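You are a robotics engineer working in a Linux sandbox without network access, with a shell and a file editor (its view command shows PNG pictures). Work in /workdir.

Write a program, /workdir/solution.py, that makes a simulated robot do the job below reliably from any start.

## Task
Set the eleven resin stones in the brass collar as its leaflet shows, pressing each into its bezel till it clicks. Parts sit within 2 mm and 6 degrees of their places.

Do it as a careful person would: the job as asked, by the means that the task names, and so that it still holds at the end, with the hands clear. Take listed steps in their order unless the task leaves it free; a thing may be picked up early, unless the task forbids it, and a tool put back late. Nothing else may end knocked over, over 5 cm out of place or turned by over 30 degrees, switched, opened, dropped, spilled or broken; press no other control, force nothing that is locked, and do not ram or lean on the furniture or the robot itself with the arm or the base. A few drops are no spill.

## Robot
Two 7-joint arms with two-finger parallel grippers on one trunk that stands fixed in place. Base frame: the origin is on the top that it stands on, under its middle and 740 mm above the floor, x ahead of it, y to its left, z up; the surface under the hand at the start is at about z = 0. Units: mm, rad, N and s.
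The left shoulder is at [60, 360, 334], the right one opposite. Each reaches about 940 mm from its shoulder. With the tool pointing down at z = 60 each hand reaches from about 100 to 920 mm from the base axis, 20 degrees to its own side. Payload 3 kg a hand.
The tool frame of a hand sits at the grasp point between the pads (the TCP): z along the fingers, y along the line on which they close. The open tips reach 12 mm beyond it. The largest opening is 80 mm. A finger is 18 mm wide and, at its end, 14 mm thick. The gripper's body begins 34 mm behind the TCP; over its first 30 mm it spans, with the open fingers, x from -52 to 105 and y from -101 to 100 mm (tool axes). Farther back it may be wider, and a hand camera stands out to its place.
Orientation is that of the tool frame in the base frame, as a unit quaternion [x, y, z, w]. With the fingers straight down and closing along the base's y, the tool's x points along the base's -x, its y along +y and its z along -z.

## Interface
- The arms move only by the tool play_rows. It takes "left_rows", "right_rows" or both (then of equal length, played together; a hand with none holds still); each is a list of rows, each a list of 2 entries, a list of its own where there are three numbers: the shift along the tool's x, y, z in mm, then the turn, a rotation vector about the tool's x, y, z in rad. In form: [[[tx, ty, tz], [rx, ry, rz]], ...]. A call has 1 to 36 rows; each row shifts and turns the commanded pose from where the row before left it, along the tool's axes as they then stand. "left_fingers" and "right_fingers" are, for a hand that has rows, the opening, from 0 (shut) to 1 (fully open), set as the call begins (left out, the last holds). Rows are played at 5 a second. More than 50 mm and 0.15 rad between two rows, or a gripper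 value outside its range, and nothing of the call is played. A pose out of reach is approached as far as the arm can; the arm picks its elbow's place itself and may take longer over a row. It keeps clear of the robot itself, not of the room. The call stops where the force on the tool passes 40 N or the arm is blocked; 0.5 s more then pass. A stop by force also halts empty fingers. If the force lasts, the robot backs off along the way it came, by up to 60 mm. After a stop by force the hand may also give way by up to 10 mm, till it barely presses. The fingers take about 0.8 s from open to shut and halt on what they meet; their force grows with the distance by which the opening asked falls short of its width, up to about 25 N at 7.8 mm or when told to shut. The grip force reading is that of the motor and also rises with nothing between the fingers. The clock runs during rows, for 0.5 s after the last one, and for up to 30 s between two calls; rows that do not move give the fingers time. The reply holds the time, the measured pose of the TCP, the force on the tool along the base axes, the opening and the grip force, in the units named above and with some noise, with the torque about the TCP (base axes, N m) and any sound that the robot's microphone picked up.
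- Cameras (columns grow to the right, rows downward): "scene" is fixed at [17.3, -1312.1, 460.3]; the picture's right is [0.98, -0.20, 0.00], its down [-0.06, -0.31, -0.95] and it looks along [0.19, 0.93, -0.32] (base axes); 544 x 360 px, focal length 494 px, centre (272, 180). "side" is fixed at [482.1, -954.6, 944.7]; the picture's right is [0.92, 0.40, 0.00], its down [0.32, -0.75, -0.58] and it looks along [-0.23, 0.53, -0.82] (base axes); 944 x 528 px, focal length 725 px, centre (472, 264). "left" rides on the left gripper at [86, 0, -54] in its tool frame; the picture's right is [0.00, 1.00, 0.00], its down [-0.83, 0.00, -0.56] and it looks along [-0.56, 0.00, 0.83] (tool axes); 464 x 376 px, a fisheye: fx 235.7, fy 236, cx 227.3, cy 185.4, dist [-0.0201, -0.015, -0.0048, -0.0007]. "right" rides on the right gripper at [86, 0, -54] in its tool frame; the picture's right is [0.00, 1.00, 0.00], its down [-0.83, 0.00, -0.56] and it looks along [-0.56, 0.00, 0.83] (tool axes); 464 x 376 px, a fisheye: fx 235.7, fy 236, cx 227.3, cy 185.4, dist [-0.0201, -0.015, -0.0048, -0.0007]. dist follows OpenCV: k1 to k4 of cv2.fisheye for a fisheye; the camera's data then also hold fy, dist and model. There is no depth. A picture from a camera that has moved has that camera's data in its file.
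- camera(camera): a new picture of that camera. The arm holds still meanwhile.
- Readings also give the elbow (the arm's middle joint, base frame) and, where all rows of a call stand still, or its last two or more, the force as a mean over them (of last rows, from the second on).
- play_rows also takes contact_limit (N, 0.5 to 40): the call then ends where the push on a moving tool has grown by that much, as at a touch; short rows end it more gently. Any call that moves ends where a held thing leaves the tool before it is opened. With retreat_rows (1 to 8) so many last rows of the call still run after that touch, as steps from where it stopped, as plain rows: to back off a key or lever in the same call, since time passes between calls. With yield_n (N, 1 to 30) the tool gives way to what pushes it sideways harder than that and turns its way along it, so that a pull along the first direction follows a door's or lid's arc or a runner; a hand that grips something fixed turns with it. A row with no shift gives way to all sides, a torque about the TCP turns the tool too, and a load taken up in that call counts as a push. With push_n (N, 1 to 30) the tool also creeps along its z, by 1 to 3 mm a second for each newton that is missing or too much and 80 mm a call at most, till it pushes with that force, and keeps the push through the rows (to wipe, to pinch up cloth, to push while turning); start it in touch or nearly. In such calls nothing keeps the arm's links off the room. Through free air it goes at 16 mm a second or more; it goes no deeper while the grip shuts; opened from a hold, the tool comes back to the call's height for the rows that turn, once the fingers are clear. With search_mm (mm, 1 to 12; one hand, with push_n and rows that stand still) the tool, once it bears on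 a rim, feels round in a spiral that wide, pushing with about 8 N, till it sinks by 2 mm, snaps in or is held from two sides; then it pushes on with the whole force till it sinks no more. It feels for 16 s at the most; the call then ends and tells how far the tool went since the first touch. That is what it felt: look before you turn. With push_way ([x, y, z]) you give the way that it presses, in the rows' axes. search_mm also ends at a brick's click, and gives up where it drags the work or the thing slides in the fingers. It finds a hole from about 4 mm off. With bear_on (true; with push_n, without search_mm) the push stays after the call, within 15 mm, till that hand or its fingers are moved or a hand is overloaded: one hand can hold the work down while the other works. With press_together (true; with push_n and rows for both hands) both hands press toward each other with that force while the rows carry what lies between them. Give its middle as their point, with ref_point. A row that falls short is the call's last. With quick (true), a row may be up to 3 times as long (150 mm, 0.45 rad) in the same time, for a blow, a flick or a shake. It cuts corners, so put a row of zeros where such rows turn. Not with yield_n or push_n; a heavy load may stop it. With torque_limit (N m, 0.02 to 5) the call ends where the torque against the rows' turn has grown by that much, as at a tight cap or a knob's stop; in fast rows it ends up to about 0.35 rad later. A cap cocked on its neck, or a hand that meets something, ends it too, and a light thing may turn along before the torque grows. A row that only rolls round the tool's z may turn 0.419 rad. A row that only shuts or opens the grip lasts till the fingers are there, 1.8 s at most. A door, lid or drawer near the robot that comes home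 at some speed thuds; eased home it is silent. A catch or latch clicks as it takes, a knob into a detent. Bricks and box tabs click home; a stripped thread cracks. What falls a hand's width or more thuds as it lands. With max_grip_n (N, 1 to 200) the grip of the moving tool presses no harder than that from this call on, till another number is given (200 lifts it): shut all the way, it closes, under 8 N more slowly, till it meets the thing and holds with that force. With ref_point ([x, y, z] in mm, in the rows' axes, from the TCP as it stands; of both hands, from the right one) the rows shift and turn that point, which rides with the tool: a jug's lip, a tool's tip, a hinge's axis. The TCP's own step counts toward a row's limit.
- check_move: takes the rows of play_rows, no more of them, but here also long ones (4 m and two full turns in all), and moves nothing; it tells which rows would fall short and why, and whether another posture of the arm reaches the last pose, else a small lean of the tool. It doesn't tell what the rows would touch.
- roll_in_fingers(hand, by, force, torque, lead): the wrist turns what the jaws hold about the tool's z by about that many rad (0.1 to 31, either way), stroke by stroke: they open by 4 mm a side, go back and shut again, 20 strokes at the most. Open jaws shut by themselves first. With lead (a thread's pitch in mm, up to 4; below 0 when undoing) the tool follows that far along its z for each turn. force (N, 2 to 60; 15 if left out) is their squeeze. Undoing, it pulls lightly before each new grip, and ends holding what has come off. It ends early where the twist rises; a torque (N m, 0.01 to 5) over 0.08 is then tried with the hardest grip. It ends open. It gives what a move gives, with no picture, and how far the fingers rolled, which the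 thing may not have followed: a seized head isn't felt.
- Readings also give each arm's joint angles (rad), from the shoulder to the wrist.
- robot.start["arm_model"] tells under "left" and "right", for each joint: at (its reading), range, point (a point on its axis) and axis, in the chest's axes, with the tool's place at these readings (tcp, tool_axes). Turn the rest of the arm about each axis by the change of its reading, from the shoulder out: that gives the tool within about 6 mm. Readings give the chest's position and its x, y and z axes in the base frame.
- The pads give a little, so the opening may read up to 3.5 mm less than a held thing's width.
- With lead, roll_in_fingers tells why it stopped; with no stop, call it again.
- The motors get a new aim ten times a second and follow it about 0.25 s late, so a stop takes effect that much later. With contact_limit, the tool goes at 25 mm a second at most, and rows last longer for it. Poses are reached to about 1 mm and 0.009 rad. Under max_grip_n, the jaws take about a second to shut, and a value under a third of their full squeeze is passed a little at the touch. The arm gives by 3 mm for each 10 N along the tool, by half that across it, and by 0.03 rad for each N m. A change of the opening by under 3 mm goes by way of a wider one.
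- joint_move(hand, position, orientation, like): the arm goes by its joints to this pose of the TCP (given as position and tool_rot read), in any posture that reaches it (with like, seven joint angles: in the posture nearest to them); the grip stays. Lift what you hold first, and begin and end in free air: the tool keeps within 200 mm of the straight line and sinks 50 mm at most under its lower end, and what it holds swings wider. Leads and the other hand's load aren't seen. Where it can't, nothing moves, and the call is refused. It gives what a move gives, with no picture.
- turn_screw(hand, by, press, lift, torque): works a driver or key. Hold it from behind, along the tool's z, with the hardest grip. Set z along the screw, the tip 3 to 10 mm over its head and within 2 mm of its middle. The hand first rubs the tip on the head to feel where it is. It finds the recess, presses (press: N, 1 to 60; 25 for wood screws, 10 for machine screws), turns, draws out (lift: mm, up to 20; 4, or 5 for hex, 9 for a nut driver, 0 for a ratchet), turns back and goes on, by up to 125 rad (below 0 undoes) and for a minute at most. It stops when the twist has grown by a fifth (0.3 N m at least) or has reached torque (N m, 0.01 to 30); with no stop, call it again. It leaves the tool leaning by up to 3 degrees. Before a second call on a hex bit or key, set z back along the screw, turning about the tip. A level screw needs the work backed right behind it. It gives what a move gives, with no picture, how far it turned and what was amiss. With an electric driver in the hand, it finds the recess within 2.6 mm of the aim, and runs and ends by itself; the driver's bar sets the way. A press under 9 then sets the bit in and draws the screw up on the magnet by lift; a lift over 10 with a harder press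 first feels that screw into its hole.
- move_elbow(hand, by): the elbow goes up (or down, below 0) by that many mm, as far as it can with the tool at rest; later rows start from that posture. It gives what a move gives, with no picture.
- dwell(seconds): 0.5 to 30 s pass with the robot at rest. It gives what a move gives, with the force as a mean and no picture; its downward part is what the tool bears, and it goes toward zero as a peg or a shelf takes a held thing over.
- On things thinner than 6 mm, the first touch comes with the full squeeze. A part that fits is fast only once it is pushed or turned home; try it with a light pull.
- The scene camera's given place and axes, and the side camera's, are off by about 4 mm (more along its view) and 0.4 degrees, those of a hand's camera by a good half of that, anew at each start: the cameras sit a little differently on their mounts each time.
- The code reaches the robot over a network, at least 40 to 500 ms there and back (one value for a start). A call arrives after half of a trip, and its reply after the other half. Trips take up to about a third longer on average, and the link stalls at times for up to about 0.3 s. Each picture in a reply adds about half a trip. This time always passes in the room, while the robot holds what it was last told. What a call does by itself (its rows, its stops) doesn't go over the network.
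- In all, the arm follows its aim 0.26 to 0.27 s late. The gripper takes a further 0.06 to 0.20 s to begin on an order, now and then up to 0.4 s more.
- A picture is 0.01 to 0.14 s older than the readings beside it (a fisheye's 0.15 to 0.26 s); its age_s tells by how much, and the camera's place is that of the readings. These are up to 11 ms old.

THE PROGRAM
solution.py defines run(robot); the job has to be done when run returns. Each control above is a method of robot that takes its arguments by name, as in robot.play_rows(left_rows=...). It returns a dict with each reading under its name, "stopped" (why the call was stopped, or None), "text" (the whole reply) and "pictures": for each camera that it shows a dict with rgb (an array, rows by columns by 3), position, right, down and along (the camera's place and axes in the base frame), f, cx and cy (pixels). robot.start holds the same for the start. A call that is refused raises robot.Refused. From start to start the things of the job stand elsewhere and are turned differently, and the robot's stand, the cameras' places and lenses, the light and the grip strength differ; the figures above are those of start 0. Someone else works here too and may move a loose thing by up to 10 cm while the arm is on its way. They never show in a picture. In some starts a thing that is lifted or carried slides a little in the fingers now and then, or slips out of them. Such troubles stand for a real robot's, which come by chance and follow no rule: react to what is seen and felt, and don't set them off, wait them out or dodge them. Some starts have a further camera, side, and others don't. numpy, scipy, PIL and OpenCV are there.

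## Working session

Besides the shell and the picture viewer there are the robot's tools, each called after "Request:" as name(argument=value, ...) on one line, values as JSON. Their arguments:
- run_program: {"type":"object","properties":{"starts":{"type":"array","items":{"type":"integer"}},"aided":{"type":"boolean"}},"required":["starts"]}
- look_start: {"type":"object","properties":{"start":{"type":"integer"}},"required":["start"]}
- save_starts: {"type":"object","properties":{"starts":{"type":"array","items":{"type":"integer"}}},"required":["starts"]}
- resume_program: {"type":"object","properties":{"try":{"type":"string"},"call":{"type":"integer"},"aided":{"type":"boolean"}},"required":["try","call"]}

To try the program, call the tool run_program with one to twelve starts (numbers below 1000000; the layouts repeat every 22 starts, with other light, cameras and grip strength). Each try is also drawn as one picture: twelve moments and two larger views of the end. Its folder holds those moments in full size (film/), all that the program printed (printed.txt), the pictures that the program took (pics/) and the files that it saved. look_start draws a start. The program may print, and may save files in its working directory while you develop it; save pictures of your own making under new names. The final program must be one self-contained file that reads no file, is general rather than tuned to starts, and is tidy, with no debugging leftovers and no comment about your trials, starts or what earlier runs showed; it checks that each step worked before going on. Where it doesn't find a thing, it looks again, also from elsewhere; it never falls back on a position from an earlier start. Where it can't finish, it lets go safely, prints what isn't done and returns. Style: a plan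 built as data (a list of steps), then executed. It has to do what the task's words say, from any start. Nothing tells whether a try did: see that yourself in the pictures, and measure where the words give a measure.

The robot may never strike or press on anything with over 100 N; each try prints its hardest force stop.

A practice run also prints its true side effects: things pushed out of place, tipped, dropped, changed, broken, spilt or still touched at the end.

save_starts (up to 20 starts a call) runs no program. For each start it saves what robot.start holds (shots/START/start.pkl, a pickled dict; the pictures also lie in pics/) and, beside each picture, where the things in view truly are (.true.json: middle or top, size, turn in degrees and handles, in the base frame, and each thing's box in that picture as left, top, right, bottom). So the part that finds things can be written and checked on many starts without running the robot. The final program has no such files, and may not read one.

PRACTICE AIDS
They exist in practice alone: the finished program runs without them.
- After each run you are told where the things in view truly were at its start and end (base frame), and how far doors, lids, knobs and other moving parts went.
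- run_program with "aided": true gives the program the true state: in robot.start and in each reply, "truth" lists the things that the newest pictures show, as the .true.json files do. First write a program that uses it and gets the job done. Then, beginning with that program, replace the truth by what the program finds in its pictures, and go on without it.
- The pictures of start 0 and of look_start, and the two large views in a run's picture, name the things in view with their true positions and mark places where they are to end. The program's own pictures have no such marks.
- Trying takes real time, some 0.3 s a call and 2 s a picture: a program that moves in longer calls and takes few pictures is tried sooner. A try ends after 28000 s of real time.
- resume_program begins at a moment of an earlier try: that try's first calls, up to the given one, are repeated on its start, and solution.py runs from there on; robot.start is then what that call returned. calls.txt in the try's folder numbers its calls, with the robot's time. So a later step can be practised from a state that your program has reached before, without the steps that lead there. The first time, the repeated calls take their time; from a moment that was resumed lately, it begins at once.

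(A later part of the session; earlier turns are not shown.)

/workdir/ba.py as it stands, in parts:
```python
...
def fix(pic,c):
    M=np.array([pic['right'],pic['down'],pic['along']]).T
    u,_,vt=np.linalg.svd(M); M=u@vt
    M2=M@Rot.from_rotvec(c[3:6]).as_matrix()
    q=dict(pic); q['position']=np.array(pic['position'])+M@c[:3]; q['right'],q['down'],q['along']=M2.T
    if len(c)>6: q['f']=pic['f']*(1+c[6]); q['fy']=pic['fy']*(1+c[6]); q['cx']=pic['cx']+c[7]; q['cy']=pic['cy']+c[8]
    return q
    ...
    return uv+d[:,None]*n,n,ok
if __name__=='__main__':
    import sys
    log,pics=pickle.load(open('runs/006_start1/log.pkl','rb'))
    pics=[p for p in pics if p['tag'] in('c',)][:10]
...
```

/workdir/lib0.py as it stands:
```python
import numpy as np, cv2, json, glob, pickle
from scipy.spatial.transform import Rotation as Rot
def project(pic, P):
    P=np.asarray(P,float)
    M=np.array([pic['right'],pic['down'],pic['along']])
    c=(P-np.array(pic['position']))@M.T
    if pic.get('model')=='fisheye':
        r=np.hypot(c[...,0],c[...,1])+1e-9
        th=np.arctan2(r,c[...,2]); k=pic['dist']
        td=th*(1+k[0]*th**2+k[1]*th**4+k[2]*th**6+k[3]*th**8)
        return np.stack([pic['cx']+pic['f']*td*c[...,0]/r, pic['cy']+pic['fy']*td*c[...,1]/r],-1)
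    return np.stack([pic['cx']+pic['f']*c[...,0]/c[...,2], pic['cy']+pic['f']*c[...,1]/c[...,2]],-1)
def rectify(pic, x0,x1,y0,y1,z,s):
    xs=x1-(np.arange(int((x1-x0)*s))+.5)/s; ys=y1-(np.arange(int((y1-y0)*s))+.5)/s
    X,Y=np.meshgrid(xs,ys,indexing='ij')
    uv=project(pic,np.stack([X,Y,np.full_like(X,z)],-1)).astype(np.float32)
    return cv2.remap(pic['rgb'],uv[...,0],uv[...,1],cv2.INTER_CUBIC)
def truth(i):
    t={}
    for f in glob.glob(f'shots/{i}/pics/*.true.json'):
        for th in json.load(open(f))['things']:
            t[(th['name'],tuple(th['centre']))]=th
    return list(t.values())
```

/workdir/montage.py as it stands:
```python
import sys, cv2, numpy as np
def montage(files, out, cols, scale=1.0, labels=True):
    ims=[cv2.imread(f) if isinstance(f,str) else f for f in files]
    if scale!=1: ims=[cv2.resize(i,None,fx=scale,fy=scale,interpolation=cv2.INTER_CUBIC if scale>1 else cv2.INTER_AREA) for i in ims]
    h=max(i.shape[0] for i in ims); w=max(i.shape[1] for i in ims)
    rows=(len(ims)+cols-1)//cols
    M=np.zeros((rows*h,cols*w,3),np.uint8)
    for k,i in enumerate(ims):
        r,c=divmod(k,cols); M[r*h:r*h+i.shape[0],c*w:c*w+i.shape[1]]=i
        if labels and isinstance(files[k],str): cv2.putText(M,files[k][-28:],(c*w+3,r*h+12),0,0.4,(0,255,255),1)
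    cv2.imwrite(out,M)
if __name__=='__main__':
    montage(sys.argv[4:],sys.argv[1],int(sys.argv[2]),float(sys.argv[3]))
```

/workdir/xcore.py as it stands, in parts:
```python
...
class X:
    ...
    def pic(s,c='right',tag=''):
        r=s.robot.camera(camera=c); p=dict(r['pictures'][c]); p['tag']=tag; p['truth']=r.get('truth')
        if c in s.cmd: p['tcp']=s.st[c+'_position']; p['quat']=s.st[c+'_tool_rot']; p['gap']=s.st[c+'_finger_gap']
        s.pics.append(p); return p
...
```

Request:
resume_program(try="runs/008_start1", call=97, aided=true)

```text
start 1: the program ran to its end; ended at 223 s after 46 calls; force stops 3, the hardest at 40 N; side effects: none; picture: runs/009_start1/film.png
truly, at the start (base frame, mm): oval teal stone middle [398.0, -603.0, 6.0], turned 8.0 degrees; square orange stone middle [168.0, -234.0, 6.0], turned -56.0 degrees; square orange stone middle [353.0, -601.0, 6.0], turned -92.0 degrees; oval purple stone middle [292.0, -552.0, 6.0], turned -63.0 degrees; oval purple stone middle [286.0, -254.0, 6.0], turned -161.0 degrees; round red stone middle [199.0, -475.0, 6.0], turned -62.0 degrees; round red stone middle [426.0, -187.0, 6.0], turned -80.0 degrees; round blue stone middle [208.0, -350.0, 6.0], turned -101.0 degrees; round blue stone middle [185.0, -557.0, 6.0], turned -56.0 degrees; six-sided green stone middle [367.0, -236.0, 6.0], turned -71.0 degrees; six-sided green stone middle [291.0, -130.0, 6.0], turned -38.0 degrees; brass collar middle [358.0, -390.0, 23.0], turned -90.0 degrees; collar leaflet middle [591.0, -337.0, 133.0], turned -93.0 degrees; blue thread spool middle [475.0, 90.0, 18.0], turned -90.0 degrees; loom leaflet middle [614.0, 205.0, 133.0], turned -90.0 degrees; comb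 bar middle [365.0, -50.0, 10.0], turned -90.0 degrees
truly, at the end (base frame, mm): oval teal stone middle [301.0, -389.0, 30.0], turned 89.0 degrees; square orange stone middle [168.0, -234.0, 6.0], turned -56.0 degrees; square orange stone middle [311.0, -426.0, 29.0], turned -90.0 degrees; oval purple stone middle [332.0, -455.0, 30.0], turned -89.0 degrees; oval purple stone middle [286.0, -254.0, 6.0], turned -161.0 degrees; round red stone middle [199.0, -475.0, 6.0], turned -62.0 degrees; round red stone middle [426.0, -187.0, 6.0], turned -80.0 degrees; round blue stone middle [208.0, -350.0, 6.0], turned -101.0 degrees; round blue stone middle [185.0, -557.0, 6.0], turned -56.0 degrees; six-sided green stone middle [367.0, -236.0, 6.0], turned -71.0 degrees; six-sided green stone middle [291.0, -130.0, 6.0], turned -38.0 degrees; brass collar middle [358.0, -390.0, 23.0], turned -91.0 degrees; collar leaflet middle [591.0, -337.0, 133.0], turned -93.0 degrees; clasp tin middle [290.0, -785.0, 9.0], turned -90.0 degrees; loom leaflet middle [614.0, 205.0, 133.0], turned -90.0 degrees; teal bead vial middle [230.0, -785.0, 23.0], turned -90.0 degrees
 gap 0.1 32.1 
      mean [-0.59, 1.24, 10.18]
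push t 174.4 p [298.3, -387.3, 50.2] err [1.3 1.6 3. ] [-0.  -0.  -0.2] F [-2.2, 4.7, 16.2] gap 0.1 31.9 
      mean [-3.14, 4.96, 16.24]
push t 176.2 p [298.3, -387.4, 50.2] err [1.3 1.5 3.6] [-0.   0.1 -0.2] F [-4.0, 4.9, 22.0] gap 0.1 32.6 
      mean [-4.62, 5.15, 22.07]
push t 177.9 p [298.4, -387.4, 50.2] err [1.4 1.5 4.2] [-0.2 -0.  -0.2] F [-4.2, 3.0, 22.0] gap 0.1 32.3 
      mean [-4.18, 1.7, 22.79]
push t 179.6 p [298.4, -387.4, 50.2] err [1.4 1.5 4.8] [-0.   0.1 -0.2] F [-4.2, 4.1, 22.1] gap 0.1 31.9 
      mean [-4.92, 5.33, 23.04]
push t 181.4 p [298.4, -387.5, 50.1] err [1.4 1.4 5.3] [-0.   0.1 -0.2] F [-5.1, 5.0, 28.1] gap 0.1 32.2 
      mean [-6.11, 5.17, 28.46]
up t 183.4 p [299.7, -388.7, 70.7] err [2.7 0.2 0.9] [-0.2 -0.  -0.2] F [1.1, -0.1, -0.7] gap 0.1 32.5 
[('teal', [301.0, -389.0, 30.0], 89.0, 0, [23.0, 36.0]), ('orange', [311.0, -425.0, 31.0], -90.0, 0, [25.0, 37.0]), ('purple', [333.0, -455.0, 30.0], -89.0, 0, [23.0, 36.0]), ('collar', [358.0, -389.0, 23.0], -90.0, 0, [19.0, 27.0])]
===== orange
ex 2 [-0.1  0.   0.3] [-2.  -0.9 -1. ]
push8 t 194.3 p [306.6, -424.9, 50.3] err [ 2.4  1.2 -2.3] [-0.1 -0.1 -0.1] F [0.3, 1.9, 6.1] gap 0.1 32.2 ['heard: snap']
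[-0.44, 1.22, 6.8]
push14 t 198.2 p [306.7, -425.0, 50.2] err [ 2.5  1.1 -2.4] [-0.1 -0.  -0.1] F [-1.6, 0.6, 11.2] gap 0.1 32.0 
[-2.06, 1.51, 13.78]
push20 t 202.2 p [306.8, -425.0, 50.1] err [ 2.6  1.1 -2.5] [-0.  -0.  -0.1] F [-4.0, 1.5, 20.3] gap 0.1 32.1 
[-3.68, 1.54, 20.14]
push28 t 206.1 p [306.8, -425.0, 50.0] err [ 2.6  1.1 -2.6] [-0.  -0.  -0.1] F [-5.5, 1.8, 26.4] gap 0.1 32.0 
[-5.51, 1.53, 27.58]
up t 208.1 p [305.9, -424.9, 68.8] err [ 1.7  1.2 -8.8] [-0.3 -0.  -0.2] F [0.2, 0.3, -0.8] gap 0.1 32.2 
[('teal', [301.0, -389.0, 30.0], 89.0, 0, [23.0, 36.0]), ('orange', [311.0, -426.0, 29.0], -90.0, 0, [23.0, 35.0]), ('purple', [333.0, -455.0, 30.0], -89.0, 0, [23.0, 36.0]), ('collar', [358.0, -389.0, 23.0], -90.0, 0, [19.0, 27.0])]
===== purple
ex 2 [ 0.3 -0.7 -0.2] [ 0.1 -0.8 -0.6]
push25 t 220.2 p [328.6, -455.9, 50.3] err [ 0.6 -0.1 -2.7] [ 0.   0.2 -0. ] F [-6.3, 1.0, 24.2] gap 0.1 0.1 
up t 222.1 p [328.4, -455.9, 68.2] err [ 0.4 -0.1 -9.8] [0. 0. 0.] F [-0.2, -0.2, 0.2] gap 0.1 0.1 
[('teal', [301.0, -389.0, 30.0], 89.0, 0, [23.0, 36.0]), ('orange', [311.0, -426.0, 29.0], -90.0, 0, [23.0, 35.0]), ('purple', [332.0, -455.0, 30.0], -89.0, 0, [23.0, 36.0]), ('collar', [358.0, -390.0, 23.0], -91.0, 0, [19.0, 27.0])]
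```

```bash
cd /workdir; ls runs; cut -c1-260 runs/009*/printed.txt | head -40
```

```text
003_start1
004_start1
005_start1
006_start1
007_start1
008_start1
009_start1
hold t 150.8 p [328.5, -456.7, 77.7] err [-0.7  0.1  1.7] [-0.3 -0.2 -0.2] F [0.1, -0.2, -0.6] gap 0.1 32.1 
===== teal
ex 2 [-0.3  0.7  0.6] [-0.2 -0.6 -1.1]
push t 160.3 p [298.7, -387.2, 53.1] err [1.7 1.7 1.1] [-0.2 -0.  -0.2] F [0.0, 0.1, -0.6] gap 0.1 32.5 
      mean [0.11, 0.34, 0.09]
push t 162.2 p [298.5, -387.2, 52.2] err [1.5 1.7 0.8] [-0.2 -0.  -0.2] F [0.3, 1.1, 0.6] gap 0.1 32.1 
      mean [0.04, -0.02, 0.37]
push t 163.9 p [298.5, -387.4, 51.0] err [1.5 1.5 0.2] [-0.2 -0.  -0.2] F [0.2, -0.9, 0.0] gap 0.1 32.2 ['heard: snap']
      mean [-0.06, -0.08, 0.14]
push t 165.7 p [298.6, -387.4, 51.0] err [1.6 1.5 0.8] [-0.2 -0.  -0.2] F [0.7, 0.4, 0.7] gap 0.1 32.4 
      mean [-0.01, 0.27, -0.05]
push t 167.4 p [298.4, -387.4, 50.7] err [1.4 1.5 1.1] [-0.1 -0.  -0.1] F [1.5, 1.1, 2.3] gap 0.1 31.9 
      mean [0.83, 1.28, 2.52]
push t 169.2 p [298.4, -387.4, 50.6] err [1.4 1.5 1.6] [-0.1 -0.  -0.1] F [0.7, 1.2, 5.3] gap 0.1 32.2 
      mean [0.84, 1.49, 4.39]
push t 170.9 p [298.2, -387.2, 50.3] err [1.2 1.7 1.9] [-0.1 -0.  -0.1] F [-0.3, 2.2, 10.4] gap 0.1 32.4 
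      mean [-0.59, 1.3, 10.48]
push t 172.6 p [298.2, -387.2, 50.3] err [1.2 1.7 2.5] [-0.1 -0.  -0.1] F [-0.7, 0.9, 10.7] gap 0.1 32.1 
      mean [-0.59, 1.24, 10.18]
push t 174.4 p [298.3, -387.3, 50.2] err [1.3 1.6 3. ] [-0.  -0.  -0.2] F [-2.2, 4.7, 16.2] gap 0.1 31.9 
      mean [-3.14, 4.96, 16.24]
push t 176.2 p [298.3, -387.4, 50.2] err [1.3 1.5 3.6] [-0.   0.1 -0.2] F [-4.0, 4.9, 22.0] gap 0.1 32.6 
      mean [-4.62, 5.15, 22.07]
push t 177.9 p [298.4, -387.4, 50.2] err [1.4 1.5 4.2] [-0.2 -0.  -0.2] F [-4.2, 3.0, 22.0] gap 0.1 32.3 
      mean [-4.18, 1.7, 22.79]
push t 179.6 p [298.4, -387.4, 50.2] err [1.4 1.5 4.8] [-0.   0.1 -0.2] F [-4.2, 4.1, 22.1] gap 0.1 31.9 
      mean [-4.92, 5.33, 23.04]
push t 181.4 p [298.4, -387.5, 50.1] err [1.4 1.4 5.3] [-0.   0.1 -0.2] F [-5.1, 5.0, 28.1] gap 0.1 32.2 
      mean [-6.11, 5.17, 28.46]
up t 183.4 p [299.7, -388.7, 70.7] err [2.7 0.2 0.9] [-0.2 -0.  -0.2] F [1.1, -0.1, -0.7] gap 0.1 32.5 
[('teal', [301.0, -389.0, 30.0], 89.0, 0, [23.0, 36.0]), ('orange', [311.0, -425.0, 31.0], -90.0, 0, [25.0, 37.0]), ('purple', [333.0, -455.0, 30.0], -89.0, 0, [23.0, 36.0]), ('collar', [358.0, -389.0, 23.0], -90.0, 0, [19.0, 27.0])]
===== orange
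ex 2 [-0.1  0.   0.3] [-2.  -0.9 -1. ]
push8 t 194.3 p [306.6, -424.9, 50.3] err [ 2.4  1.2 -2.3] [-0.1 -0.1 -0.1] F [0.3, 1.9, 6.1] gap 0.1 32.2 ['heard: snap']
[-0.44, 1.22, 6.8]
push14 t 198.2 p [306.7, -425.0, 50.2] err [ 2.5  1.1 -2.4] [-0.1 -0.  -0.1] F [-1.6, 0.6, 11.2] gap 0.1 32.0 
[-2.06, 1.51, 13.78]
push20 t 202.2 p [306.8, -425.0, 50.1] err [ 2.6  1.1 -2.5] [-0.  -0.  -0.1] F [-4.0, 1.5, 20.3] gap 0.1 32.1 
[-3.68, 1.54, 20.14]
push28 t 206.1 p [306.8, -425.0, 50.0] err [ 2.6  1.1 -2.6] [-0.  -0.  -0.1] F [-5.5, 1.8, 26.4] gap 0.1 32.0 
```

```bash
cd /workdir; python3 - <<'EOF'
import pickle,re
for d in ('008','009'):
    log,pics=pickle.load(open(f'/workdir/runs/{d}_start1/log.pkl','rb'))
    last=None
    for i,l in enumerate(log):
        s=l.get('stops so far')
        if 'heard' in l['text'] or s!=last or (d=='009' and l['stopped']): print(d,i,l['tag'],l['clock'],l['right_position'],l.get('heard'),s,l['stopped'])
        last=s
print(log[-2]['text'])
EOF
tail -5 runs/009_start1/calls.txt
```

```text
008 9 touch 20.8 [329.1, -651.0, 15.4] None 1, the hardest at 40 N stopped in row 10 (right hand): the force on the tool passed its limit at 40 N (the readings are from after the stop); the commanded pose is now the measured one
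009 0 None 149.5 [328.4, -456.8, 77.7] None 2, the hardest at 40 N None
009 9 push 163.9 [298.5, -387.4, 51.0] snap 2, the hardest at 40 N None
009 25 push8 194.3 [306.6, -424.9, 50.3] snap 2, the hardest at 40 N None
009 31 None 211.5 [332.0, -454.1, 50.6] None 3, the hardest at 40 N stopped in row 2 (right hand): the force on the tool passed its limit at 40 N (the readings are from after the stop); the commanded pose is now the measured one
clock: 220.2
left_position: [567.6, 259.4, 419.6]
left_tool_rot: [0.0, 1.0, 0.0, 0.0]
left_wrist_force: [-0.4, -0.4, 0.0]
left_mean force: [0.11, 0.06, -0.04]
left_wrist_torque: [-0.02, -0.02, 0.02]
left_finger_gap: 80.1
left_grip_force: 0.0
left_joint angles: [0.356, -0.14, -0.15, 2.004, -0.023, 1.278, 0.213]
left_elbow: [99.6, 359.6, 659.5]
right_position: [328.6, -455.9, 50.3]
right_tool_rot: [0.002, 0.976, -0.001, -0.218]
right_wrist_force: [-6.3, 1.0, 24.2]
right_mean force: [-6.61, 0.57, 24.08]
right_wrist_torque: [-0.02, 0.06, -0.01]
right_finger_gap: 0.1
right_grip_force: 0.1
right_joint angles: [0.757, 0.286, -0.932, 2.777, 0.237, 0.644, -0.424]
right_elbow: [205.9, -312.3, 623.0]
right joints allow a turn about the tool's z of: [3.142, -3.491]
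chest position: [-0.1, 0.1, 334.0]
chest axes: [[1.0, 0.0, 0.0003], [0.0, 1.0, -0.0004], [-0.0003, 0.0004, 1.0]]
stops so far: 3, the hardest at 40 N
139 216.0 s camera
140 220.2 s play_rows
141 220.6 s camera
142 222.1 s play_rows
143 222.5 s camera
```

```bash
cd /workdir; cat > st.py <<'EOF'
from ba import *
np.set_printoptions(suppress=True,linewidth=200)
KINDS={'teal':('oval',15,11),'orange':('square',9,9),'purple':('oval',11.5,8),'red':('oval',8,8),'blue':('oval',10.5,10.5),'green':('hex',10.4,10.4)}
W={'teal':(-1,.5,.5),'blue':(-.5,-.5,1),'green':(-.6,1,-.4),'purple':(.4,-1,.6),'red':(1,-1.2,.2),'orange':(1,-1.4,.4)}
def verts(kind,g):
    sh,a,b=KINDS[kind]; a+=g[0]; b+=g[1] if (sh=='oval' and kind in('teal','purple')) else g[0]; h1,H,k,ch=g[2:6]
    if sh=='oval':
        t=np.arange(32)*2*np.pi/32; O=np.c_[a*np.cos(t),b*np.sin(t)]
        rings=[(1-ch/10,0),(1,ch),(1,h1)]+[(np.cos(u),h1+(H-h1)*np.sin(u)) for u in np.radians([20,40,60,78])]
    else:
        n=4 if sh=='square' else 6; t=(np.arange(n)+.5)*2*np.pi/n; O=a/np.cos(np.pi/n)*np.c_[np.cos(t),np.sin(t)]
        rings=[(1-ch/10,0),(1,ch),(1,h1),(k,H)]
    return np.vstack([np.c_[O*s,np.full(len(O),z)] for s,z in rings])
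def place(V,p): return Rot.from_euler('z',p[2]).apply(V)+[p[0],p[1],p[3] if len(p)>3 else 0]
def contour(uv,n=60):
    h=cv2.convexHull(uv.astype(np.float32),returnPoints=False).ravel(); h2=np.roll(h,-1)
    e=uv[h2]-uv[h]; L=np.linalg.norm(e,axis=1); c=np.r_[0,np.cumsum(L)]
    s=(np.arange(n)+.5)/n*c[-1]; k=np.searchsorted(c,s)-1; f=(s-c[k])/L[k]
    N=np.c_[e[k,1],-e[k,0]]/L[k,None]
    P=uv[h[k]]+e[k]*f[:,None]
    N*=np.sign(((P-uv.mean(0))*N).sum(1))[:,None]
    return h[k],h2[k],f[:,None],P,N
def edges(pic,kind,P,N,w,lin):
    s=np.arange(-w-2.5,w+2.51,.25); Q=P[:,None]+s[None,:,None]*N[:,None]
    rgb=np.stack([map_coordinates(pic['rgb'][...,c].astype(np.float32),[Q[...,1],Q[...,0]],order=1) for c in range(3)],-1)
    L=rgb@np.array(W[kind],float); S=L/(rgb.sum(-1)+15)
    from scipy.ndimage import gaussian_filter1d as gf
    G=-gf(S,3,axis=1,order=1); G[:,:10]=0; G[:,-10:]=0
    i=G.argmax(1); r=np.arange(len(P))
    F=L if lin else S
    win=F[r[:,None],np.clip(i[:,None]+np.arange(-9,10),0,len(s)-1)]
    A=win[:,:3].mean(1); B=win[:,-3:].mean(1)
    al=np.clip((win-B[:,None])/(A-B+1e-9)[:,None],0,1)
    d=s[i]+(al.sum(1)-9.5)*.25
    ok=G[r,i]>.005
    return P+d[:,None]*N,ok
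if __name__=='__main__':
    log,pics=pickle.load(open('runs/006_start1/log.pkl','rb'))
    for name,mount,z0 in (('zfix',np.r_[1.52,1.92,-4.18,np.radians([-.043,.304,-.02])],0),):
      T=[t for t in truth(1) if t['name'].endswith('stone')]
      for lin in (0,1):
        for t in T:
            kind=t['name'].split()[1]; c=np.array(t['centre'])
            ps=[fix(p,mount) for i,p in enumerate(pics) if i!=20 and not (i>=15 and False)]
            use=[]
            for p in ps:
                u,v=project(p,c); dist=np.linalg.norm(p['position']-c)
                if dist<215 and 40<u<424 and 25<v<225 and np.hypot(u-227,v-185)<200: use.append(p)
            if len(use)<3: continue
            yaw=np.radians(t['yaw']+(90 if kind in('teal','purple','green') else 0))
            x=np.r_[c[0],c[1],yaw,0,0,0,8,12.5,.55,.3]
            for w in (4,3,2,2):
                V=place(verts(kind,x[4:]),x[:4]); obs=[]
                for p in use:
                    i,j,f,P,N=contour(project(p,V)); E,ok=edges(p,kind,P,N,w,lin); obs.append((p,i,j,f,N,E,ok))
                def res(x):
                    V=place(verts(kind,x[4:]),x[:4]); r=[]
                    for p,i,j,f,N,E,ok in obs:
                        uv=project(p,V); r.append(((uv[i]*(1-f)+uv[j]*f-E)*N).sum(1)[ok])
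                    return np.r_[np.concatenate(r),(x[2]-yaw),.1*x[5],.3*(x[6]-8),.3*(x[7]-12.5),3*(x[8]-.55),30*(x[9]-.3)]
                x=least_squares(res,x,loss='cauchy',f_scale=.4).x
            print(lin,kind,len(use),'dxy',(x[:2]-c[:2]).round(2),'dyaw',np.degrees(x[2]-yaw).round(1),'z',x[3].round(2),'geo',x[4:9].round(2),'mad',np.median(np.abs(res(x))).round(2))
EOF
python3 st.py; python3 - <<'EOF'
from ba import *
from montage import montage
log,pics=pickle.load(open('runs/006_start1/log.pkl','rb'))
m=np.r_[1.52,1.92,-4.18,np.radians([-.043,.304,-.02])]
log7,p7=pickle.load(open('runs/007_start1/log.pkl','rb'))
def grid(im,x0,x1,y0,y1,s,d):
    im=im[:,:,::-1].copy()
    for x in range(int(np.ceil(x0/d))*d,x1,d):
        r=int((x1-x)*s); cv2.line(im,(0,r),(12,r),(0,255,255),1); cv2.putText(im,str(x),(14,r+4),0,.35,(0,255,255),1)
    for y in range(int(np.ceil(y0/d))*d,y1,d):
        c=int((y1-y)*s); cv2.line(im,(c,0),(c,12),(0,255,255),1); cv2.putText(im,str(y),(c-14,22),0,.3,(0,255,255),1)
    return im
a=grid(rectify(fix(pics[1],m),220,520,-550,-230,19,2.4),220,520,-550,-230,2.4,20)
b=grid(rectify(fix(p7[0],m),-80,520,-850,150,0,1.2),-80,520,-850,150,1.2,50)
cv2.imwrite('v/a.png',np.hstack([a,b]))
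seen={}
for i in range(22):
    T=truth(i); sh=200 if np.mean([t['centre'][1] for t in T if t['name'].endswith('stone')])>-290 else 0
    for t in T:
        if not t['name'].endswith('stone') and 'collar' not in t['name']: seen[(t['name'],t['centre'][0],t['centre'][1]-sh+390)]=(t['size'],t['yaw'])
for k in sorted(seen,key=lambda k:k[2]): print(k,seen[k])
EOF
```

```text
0 orange 4 dxy [1.28 0.08] dyaw -0.0 z 1.71 geo [ 0.02  0.    6.07 11.99  0.51] mad 0.3
0 purple 6 dxy [ 0.78 -0.36] dyaw 0.6 z 0.39 geo [-0.58 -0.59  8.17 11.49  0.55] mad 0.3
0 purple 4 dxy [0.96 0.15] dyaw 0.2 z -0.98 geo [-0.96 -0.56  9.73 12.5   0.55] mad 0.4
0 red 3 dxy [1.15 0.48] dyaw -3.1 z -0.85 geo [-0.91 -0.    8.65 12.81  0.55] mad 0.3
0 blue 3 dxy [ 0.39 -0.09] dyaw 6.8 z -0.04 geo [-0.75  0.    7.05 12.13  0.55] mad 0.38
0 green 3 dxy [ 0.56 -0.05] dyaw -0.0 z 3.3 geo [-0.25  0.    4.3  11.6   0.43] mad 0.21
1 orange 4 dxy [1.23 0.  ] dyaw 0.1 z 1.69 geo [-0.01 -0.    5.88 10.19  0.72] mad 0.26
1 purple 6 dxy [ 0.76 -0.37] dyaw 0.6 z 0.26 geo [-0.62 -0.59  8.43 11.56  0.55] mad 0.32
1 purple 4 dxy [0.86 0.25] dyaw -0.2 z -1.06 geo [-1.2  -0.62 10.15 12.5   0.55] mad 0.39
1 red 3 dxy [1.14 0.42] dyaw -4.5 z -0.81 geo [-0.86 -0.    8.81 12.8   0.55] mad 0.27
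1 blue 3 dxy [ 0.43 -0.15] dyaw 4.1 z -0.17 geo [-0.73  0.    7.61 12.15  0.55] mad 0.33
1 green 3 dxy [0.6  0.01] dyaw -0.0 z 4.43 geo [-0.15 -0.    3.26  5.41  0.83] mad 0.24
('vial stopper', 95.0, -480.0) ([22.0, 22.0, 17.0], 90.0)
('green bead vial', 170.0, -455.0) ([22.0, 22.0, 46.0], -90.0)
('purple bead vial', 290.0, -455.0) ([22.0, 22.0, 46.0], -90.0)
('white elastic reel', 230.0, -455.0) ([32.0, 32.0, 30.0], -90.0)
('vial stopper', 95.0, -424.0) ([22.0, 22.0, 17.0], 90.0)
('orange bead vial', 170.0, -395.0) ([22.0, 22.0, 46.0], -90.0)
('teal bead vial', 230.0, -395.0) ([22.0, 22.0, 46.0], -90.0)
('clasp tin', 290.0, -395.0) ([30.0, 30.0, 17.0], -90.0)
('comb bar', 365.0, 340.0) ([20.0, 104.0, 19.0], -90.0)
('warp roller', 373.0, 400.0) ([24.0, 126.0, 24.0], -90.0)
('blue thread spool', 475.0, 480.0) ([27.0, 27.0, 36.0], -90.0)
('red bead pot', 475.0, 537.0) ([28.0, 28.0, 31.0], -90.0)
('loom leaflet', 614.0, 595.0) ([420.0, 193.0, 265.0], -90.0)
```

View /workdir/v/a.png

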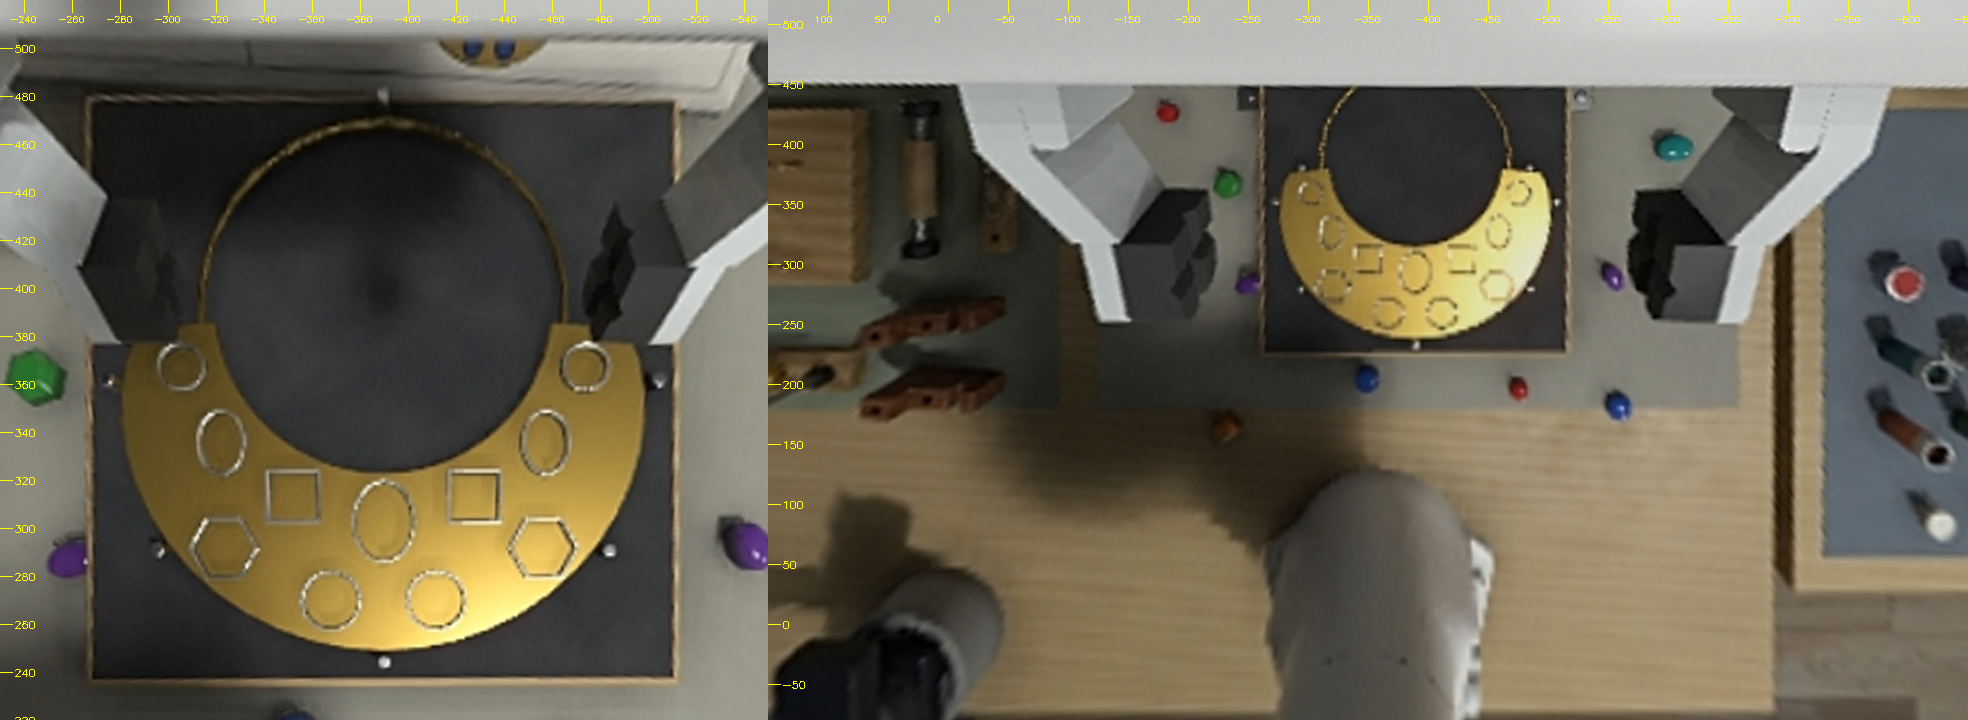

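```bash
cd /workdir && ls -la && cat xcore.py && cat exp.py && cat lib0.py
```

```text
total 68
drwxr-xr-x  7 agent agent 4096 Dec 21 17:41 .
drwxr-xr-x 22 root  root  4096 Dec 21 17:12 ..
-rw-r--r--  1 agent agent 3688 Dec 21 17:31 ba.py
-rw-r--r--  1 agent agent 1457 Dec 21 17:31 ba2.py
-rw-r--r--  1 agent agent  535 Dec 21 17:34 crops.py
-rw-r--r--  1 agent agent 1284 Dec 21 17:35 exp.py
-rw-r--r--  1 agent agent 1137 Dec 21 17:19 lib0.py
-rw-r--r--  1 agent agent  765 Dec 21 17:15 montage.py
drwxr-xr-x  2 agent agent 4096 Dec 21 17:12 pics
drwxr-xr-x  9 agent agent 4096 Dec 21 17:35 runs
drwxr-xr-x 24 agent agent 4096 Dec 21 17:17 shots
-rw-r--r--  1 agent agent 4243 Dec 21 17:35 solution.py
-rw-r--r--  1 agent agent 3775 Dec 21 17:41 st.py
drwxr-xr-x  3 agent agent 4096 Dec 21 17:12 start0
drwxr-xr-x  2 agent agent 4096 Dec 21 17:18 v
-rw-r--r--  1 agent agent 2959 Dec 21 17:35 xcore.py
import numpy as np, pickle, time, re
from scipy.spatial.transform import Rotation as Rot

def down(yaw=0.0, pitch=0.0, roll=0.0):
    return (Rot.from_euler('z', yaw, degrees=True)*Rot.from_quat([0,1,0,0])*Rot.from_euler('y', pitch, degrees=True)*Rot.from_euler('z', roll, degrees=True))
Z=[[0,0,0],[0,0,0]]
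class X:
    def __init__(s, robot):
        s.robot=robot; s.st=dict(robot.start); s.log=[]; s.pics=[]
        s.cmd={h:(np.array(s.st[h+'_position']), Rot.from_quat(s.st[h+'_tool_rot'])) for h in ('left','right')}
    def note(s,h,r,tag):
        s.st.update(r); p,R=s.cmd[h]
        e=np.array(r[h+'_position'])-p
        s.log.append(dict(tag=tag,cmd=(p,R.as_quat()),**{k:v for k,v in r.items() if k!='pictures'}))
        extra=[l for l in r['text'].split('\n') if not re.match(r'(left_|right_|chest|clock|right joints|left joints|stops so far|hardest press)',l)]
        if tag: print(tag,'t',r['clock'],'p',r[h+'_position'],'err',np.round(e,1),np.round(np.degrees((Rot.from_quat(r[h+'_tool_rot'])*R.inv()).as_rotvec()),1),'F',r[h+'_wrist_force'],'gap',r[h+'_finger_gap'],r[h+'_grip_force'],[e.replace('; the commanded pose','|')[:110] for e in extra] or '')
    def rows(s,h,p,R,step=40):
        p0,R0=s.cmd[h]; p=np.array(p,float)
        rv=(R0.inv()*R).as_rotvec()
        n=int(max(1,np.ceil(np.linalg.norm(p-p0)/step),np.ceil(np.linalg.norm(rv)/0.13)))
        rows=[];Rc=R0
        for i in range(n):
            rows.append([list(Rc.inv().apply((p-p0)/n)),list(rv/n)]); Rc=Rc*Rot.from_rotvec(rv/n)
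        return rows
    def go(s,p,R=None,h='right',step=40,rest=1,tag='go',**kw):
        R=R if R is not None else s.cmd[h][1]
        r=s.robot.play_rows(**{h+'_rows':s.rows(h,p,R,step)+[Z]*rest},**kw)
        s.cmd[h]=(np.array(p,float),R); s.note(h,r,tag)
        if r['stopped'] and 'measured one' in r['stopped']: s.sync(h)
        return r
    def pos(s,h='right'): return np.array(s.st[h+'_position'])
    def exact(s,p,R=None,n=3,tag='ex',**kw):
        s.go(p,R,tag=None,**kw)
        for i in range(n):
            e=np.array(p)-s.pos()
            if np.abs(e).max()<.35: break
            s.go(s.cmd['right'][0]+e,tag=None)
        print(tag,i,np.round(s.pos()-p,1),np.round(s.cmd['right'][0]-p,1))
    def hold(s,n=1,h='right',tag='hold',**kw):
        r=s.robot.play_rows(**{h+'_rows':[Z]*n},**kw); s.note(h,r,tag); return r
    def sync(s,h='right'):
        s.cmd[h]=(np.array(s.st[h+'_position']), Rot.from_quat(s.st[h+'_tool_rot']))
    def pic(s,c='right',tag=''):
        r=s.robot.camera(camera=c); p=dict(r['pictures'][c]); p['tag']=tag; p['truth']=r.get('truth')
        if c in s.cmd: p['tcp']=s.st[c+'_position']; p['quat']=s.st[c+'_tool_rot']; p['gap']=s.st[c+'_finger_gap']
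        s.pics.append(p); return p
    def save(s): pickle.dump((s.log,s.pics),open('log.pkl','wb'))
    def park(s):
        p=s.cmd['left'][0]
        s.go([p[0],p[1]+30,400],h='left',tag=None); s.go([570,260,420],h='left',tag=None)
def run(robot):
    x=X(robot)
    p=25; c,s=np.cos(np.radians(p)),np.sin(np.radians(p))
    x.go(x.pos()+[0,0,10],down(0,p),tag=None)
    x.hold(1,right_fingers=0)
    for name,goal,mode in (('teal',(300.3,-388.3),'steps'),('orange',(309.3,-425.2),'push'),('purple',(331,-455),'search')):
        print('=====',name)
        g=np.array([*goal,37+12*c+9*s])+np.array([-1,0,0])*3.1
        x.go(g+[0,0,15],tag=None)
        x.exact(g+[0,0,2]); x.pic(tag='over')
        way=list(down(0,p).inv().apply([0,0,-1]))
        if mode=='steps':
            for i in range(16):
                r=x.go(x.cmd['right'][0]-[0,0,.6],rest=3,tag='push')
                print('      mean',r.get('right_mean force'))
                if r['right_wrist_force'][2]>28: break
        elif mode=='push':
            for f in (8,14,20,28):
                r=x.hold(15,push_n=f,push_way=way,tag=f'push{f}'); print(r.get('right_mean force'))
        else:
            x.hold(15,push_n=25,push_way=way,tag=f'push25')
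        x.pic(tag='pushed')
        x.go(x.cmd['right'][0]+[0,0,25],tag='up'); x.pic(tag='after')
        print([(t['name'].split()[1],t['centre'],t['yaw'],t['tilt'],t['foot_top_z']) for t in x.st['truth'] if t['centre'][2]>15 and ('stone' in t['name'] or 'brass' in t['name'])])
    x.save()
import numpy as np, cv2, json, glob, pickle
from scipy.spatial.transform import Rotation as Rot
def project(pic, P):
    P=np.asarray(P,float)
    M=np.array([pic['right'],pic['down'],pic['along']])
    c=(P-np.array(pic['position']))@M.T
    if pic.get('model')=='fisheye':
        r=np.hypot(c[...,0],c[...,1])+1e-9
        th=np.arctan2(r,c[...,2]); k=pic['dist']
        td=th*(1+k[0]*th**2+k[1]*th**4+k[2]*th**6+k[3]*th**8)
        return np.stack([pic['cx']+pic['f']*td*c[...,0]/r, pic['cy']+pic['fy']*td*c[...,1]/r],-1)
    return np.stack([pic['cx']+pic['f']*c[...,0]/c[...,2], pic['cy']+pic['f']*c[...,1]/c[...,2]],-1)
def rectify(pic, x0,x1,y0,y1,z,s):
    xs=x1-(np.arange(int((x1-x0)*s))+.5)/s; ys=y1-(np.arange(int((y1-y0)*s))+.5)/s
    X,Y=np.meshgrid(xs,ys,indexing='ij')
    uv=project(pic,np.stack([X,Y,np.full_like(X,z)],-1)).astype(np.float32)
    return cv2.remap(pic['rgb'],uv[...,0],uv[...,1],cv2.INTER_CUBIC)
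def truth(i):
    t={}
    for f in glob.glob(f'shots/{i}/pics/*.true.json'):
        for th in json.load(open(f))['things']:
            t[(th['name'],tuple(th['centre']))]=th
    return list(t.values())
```

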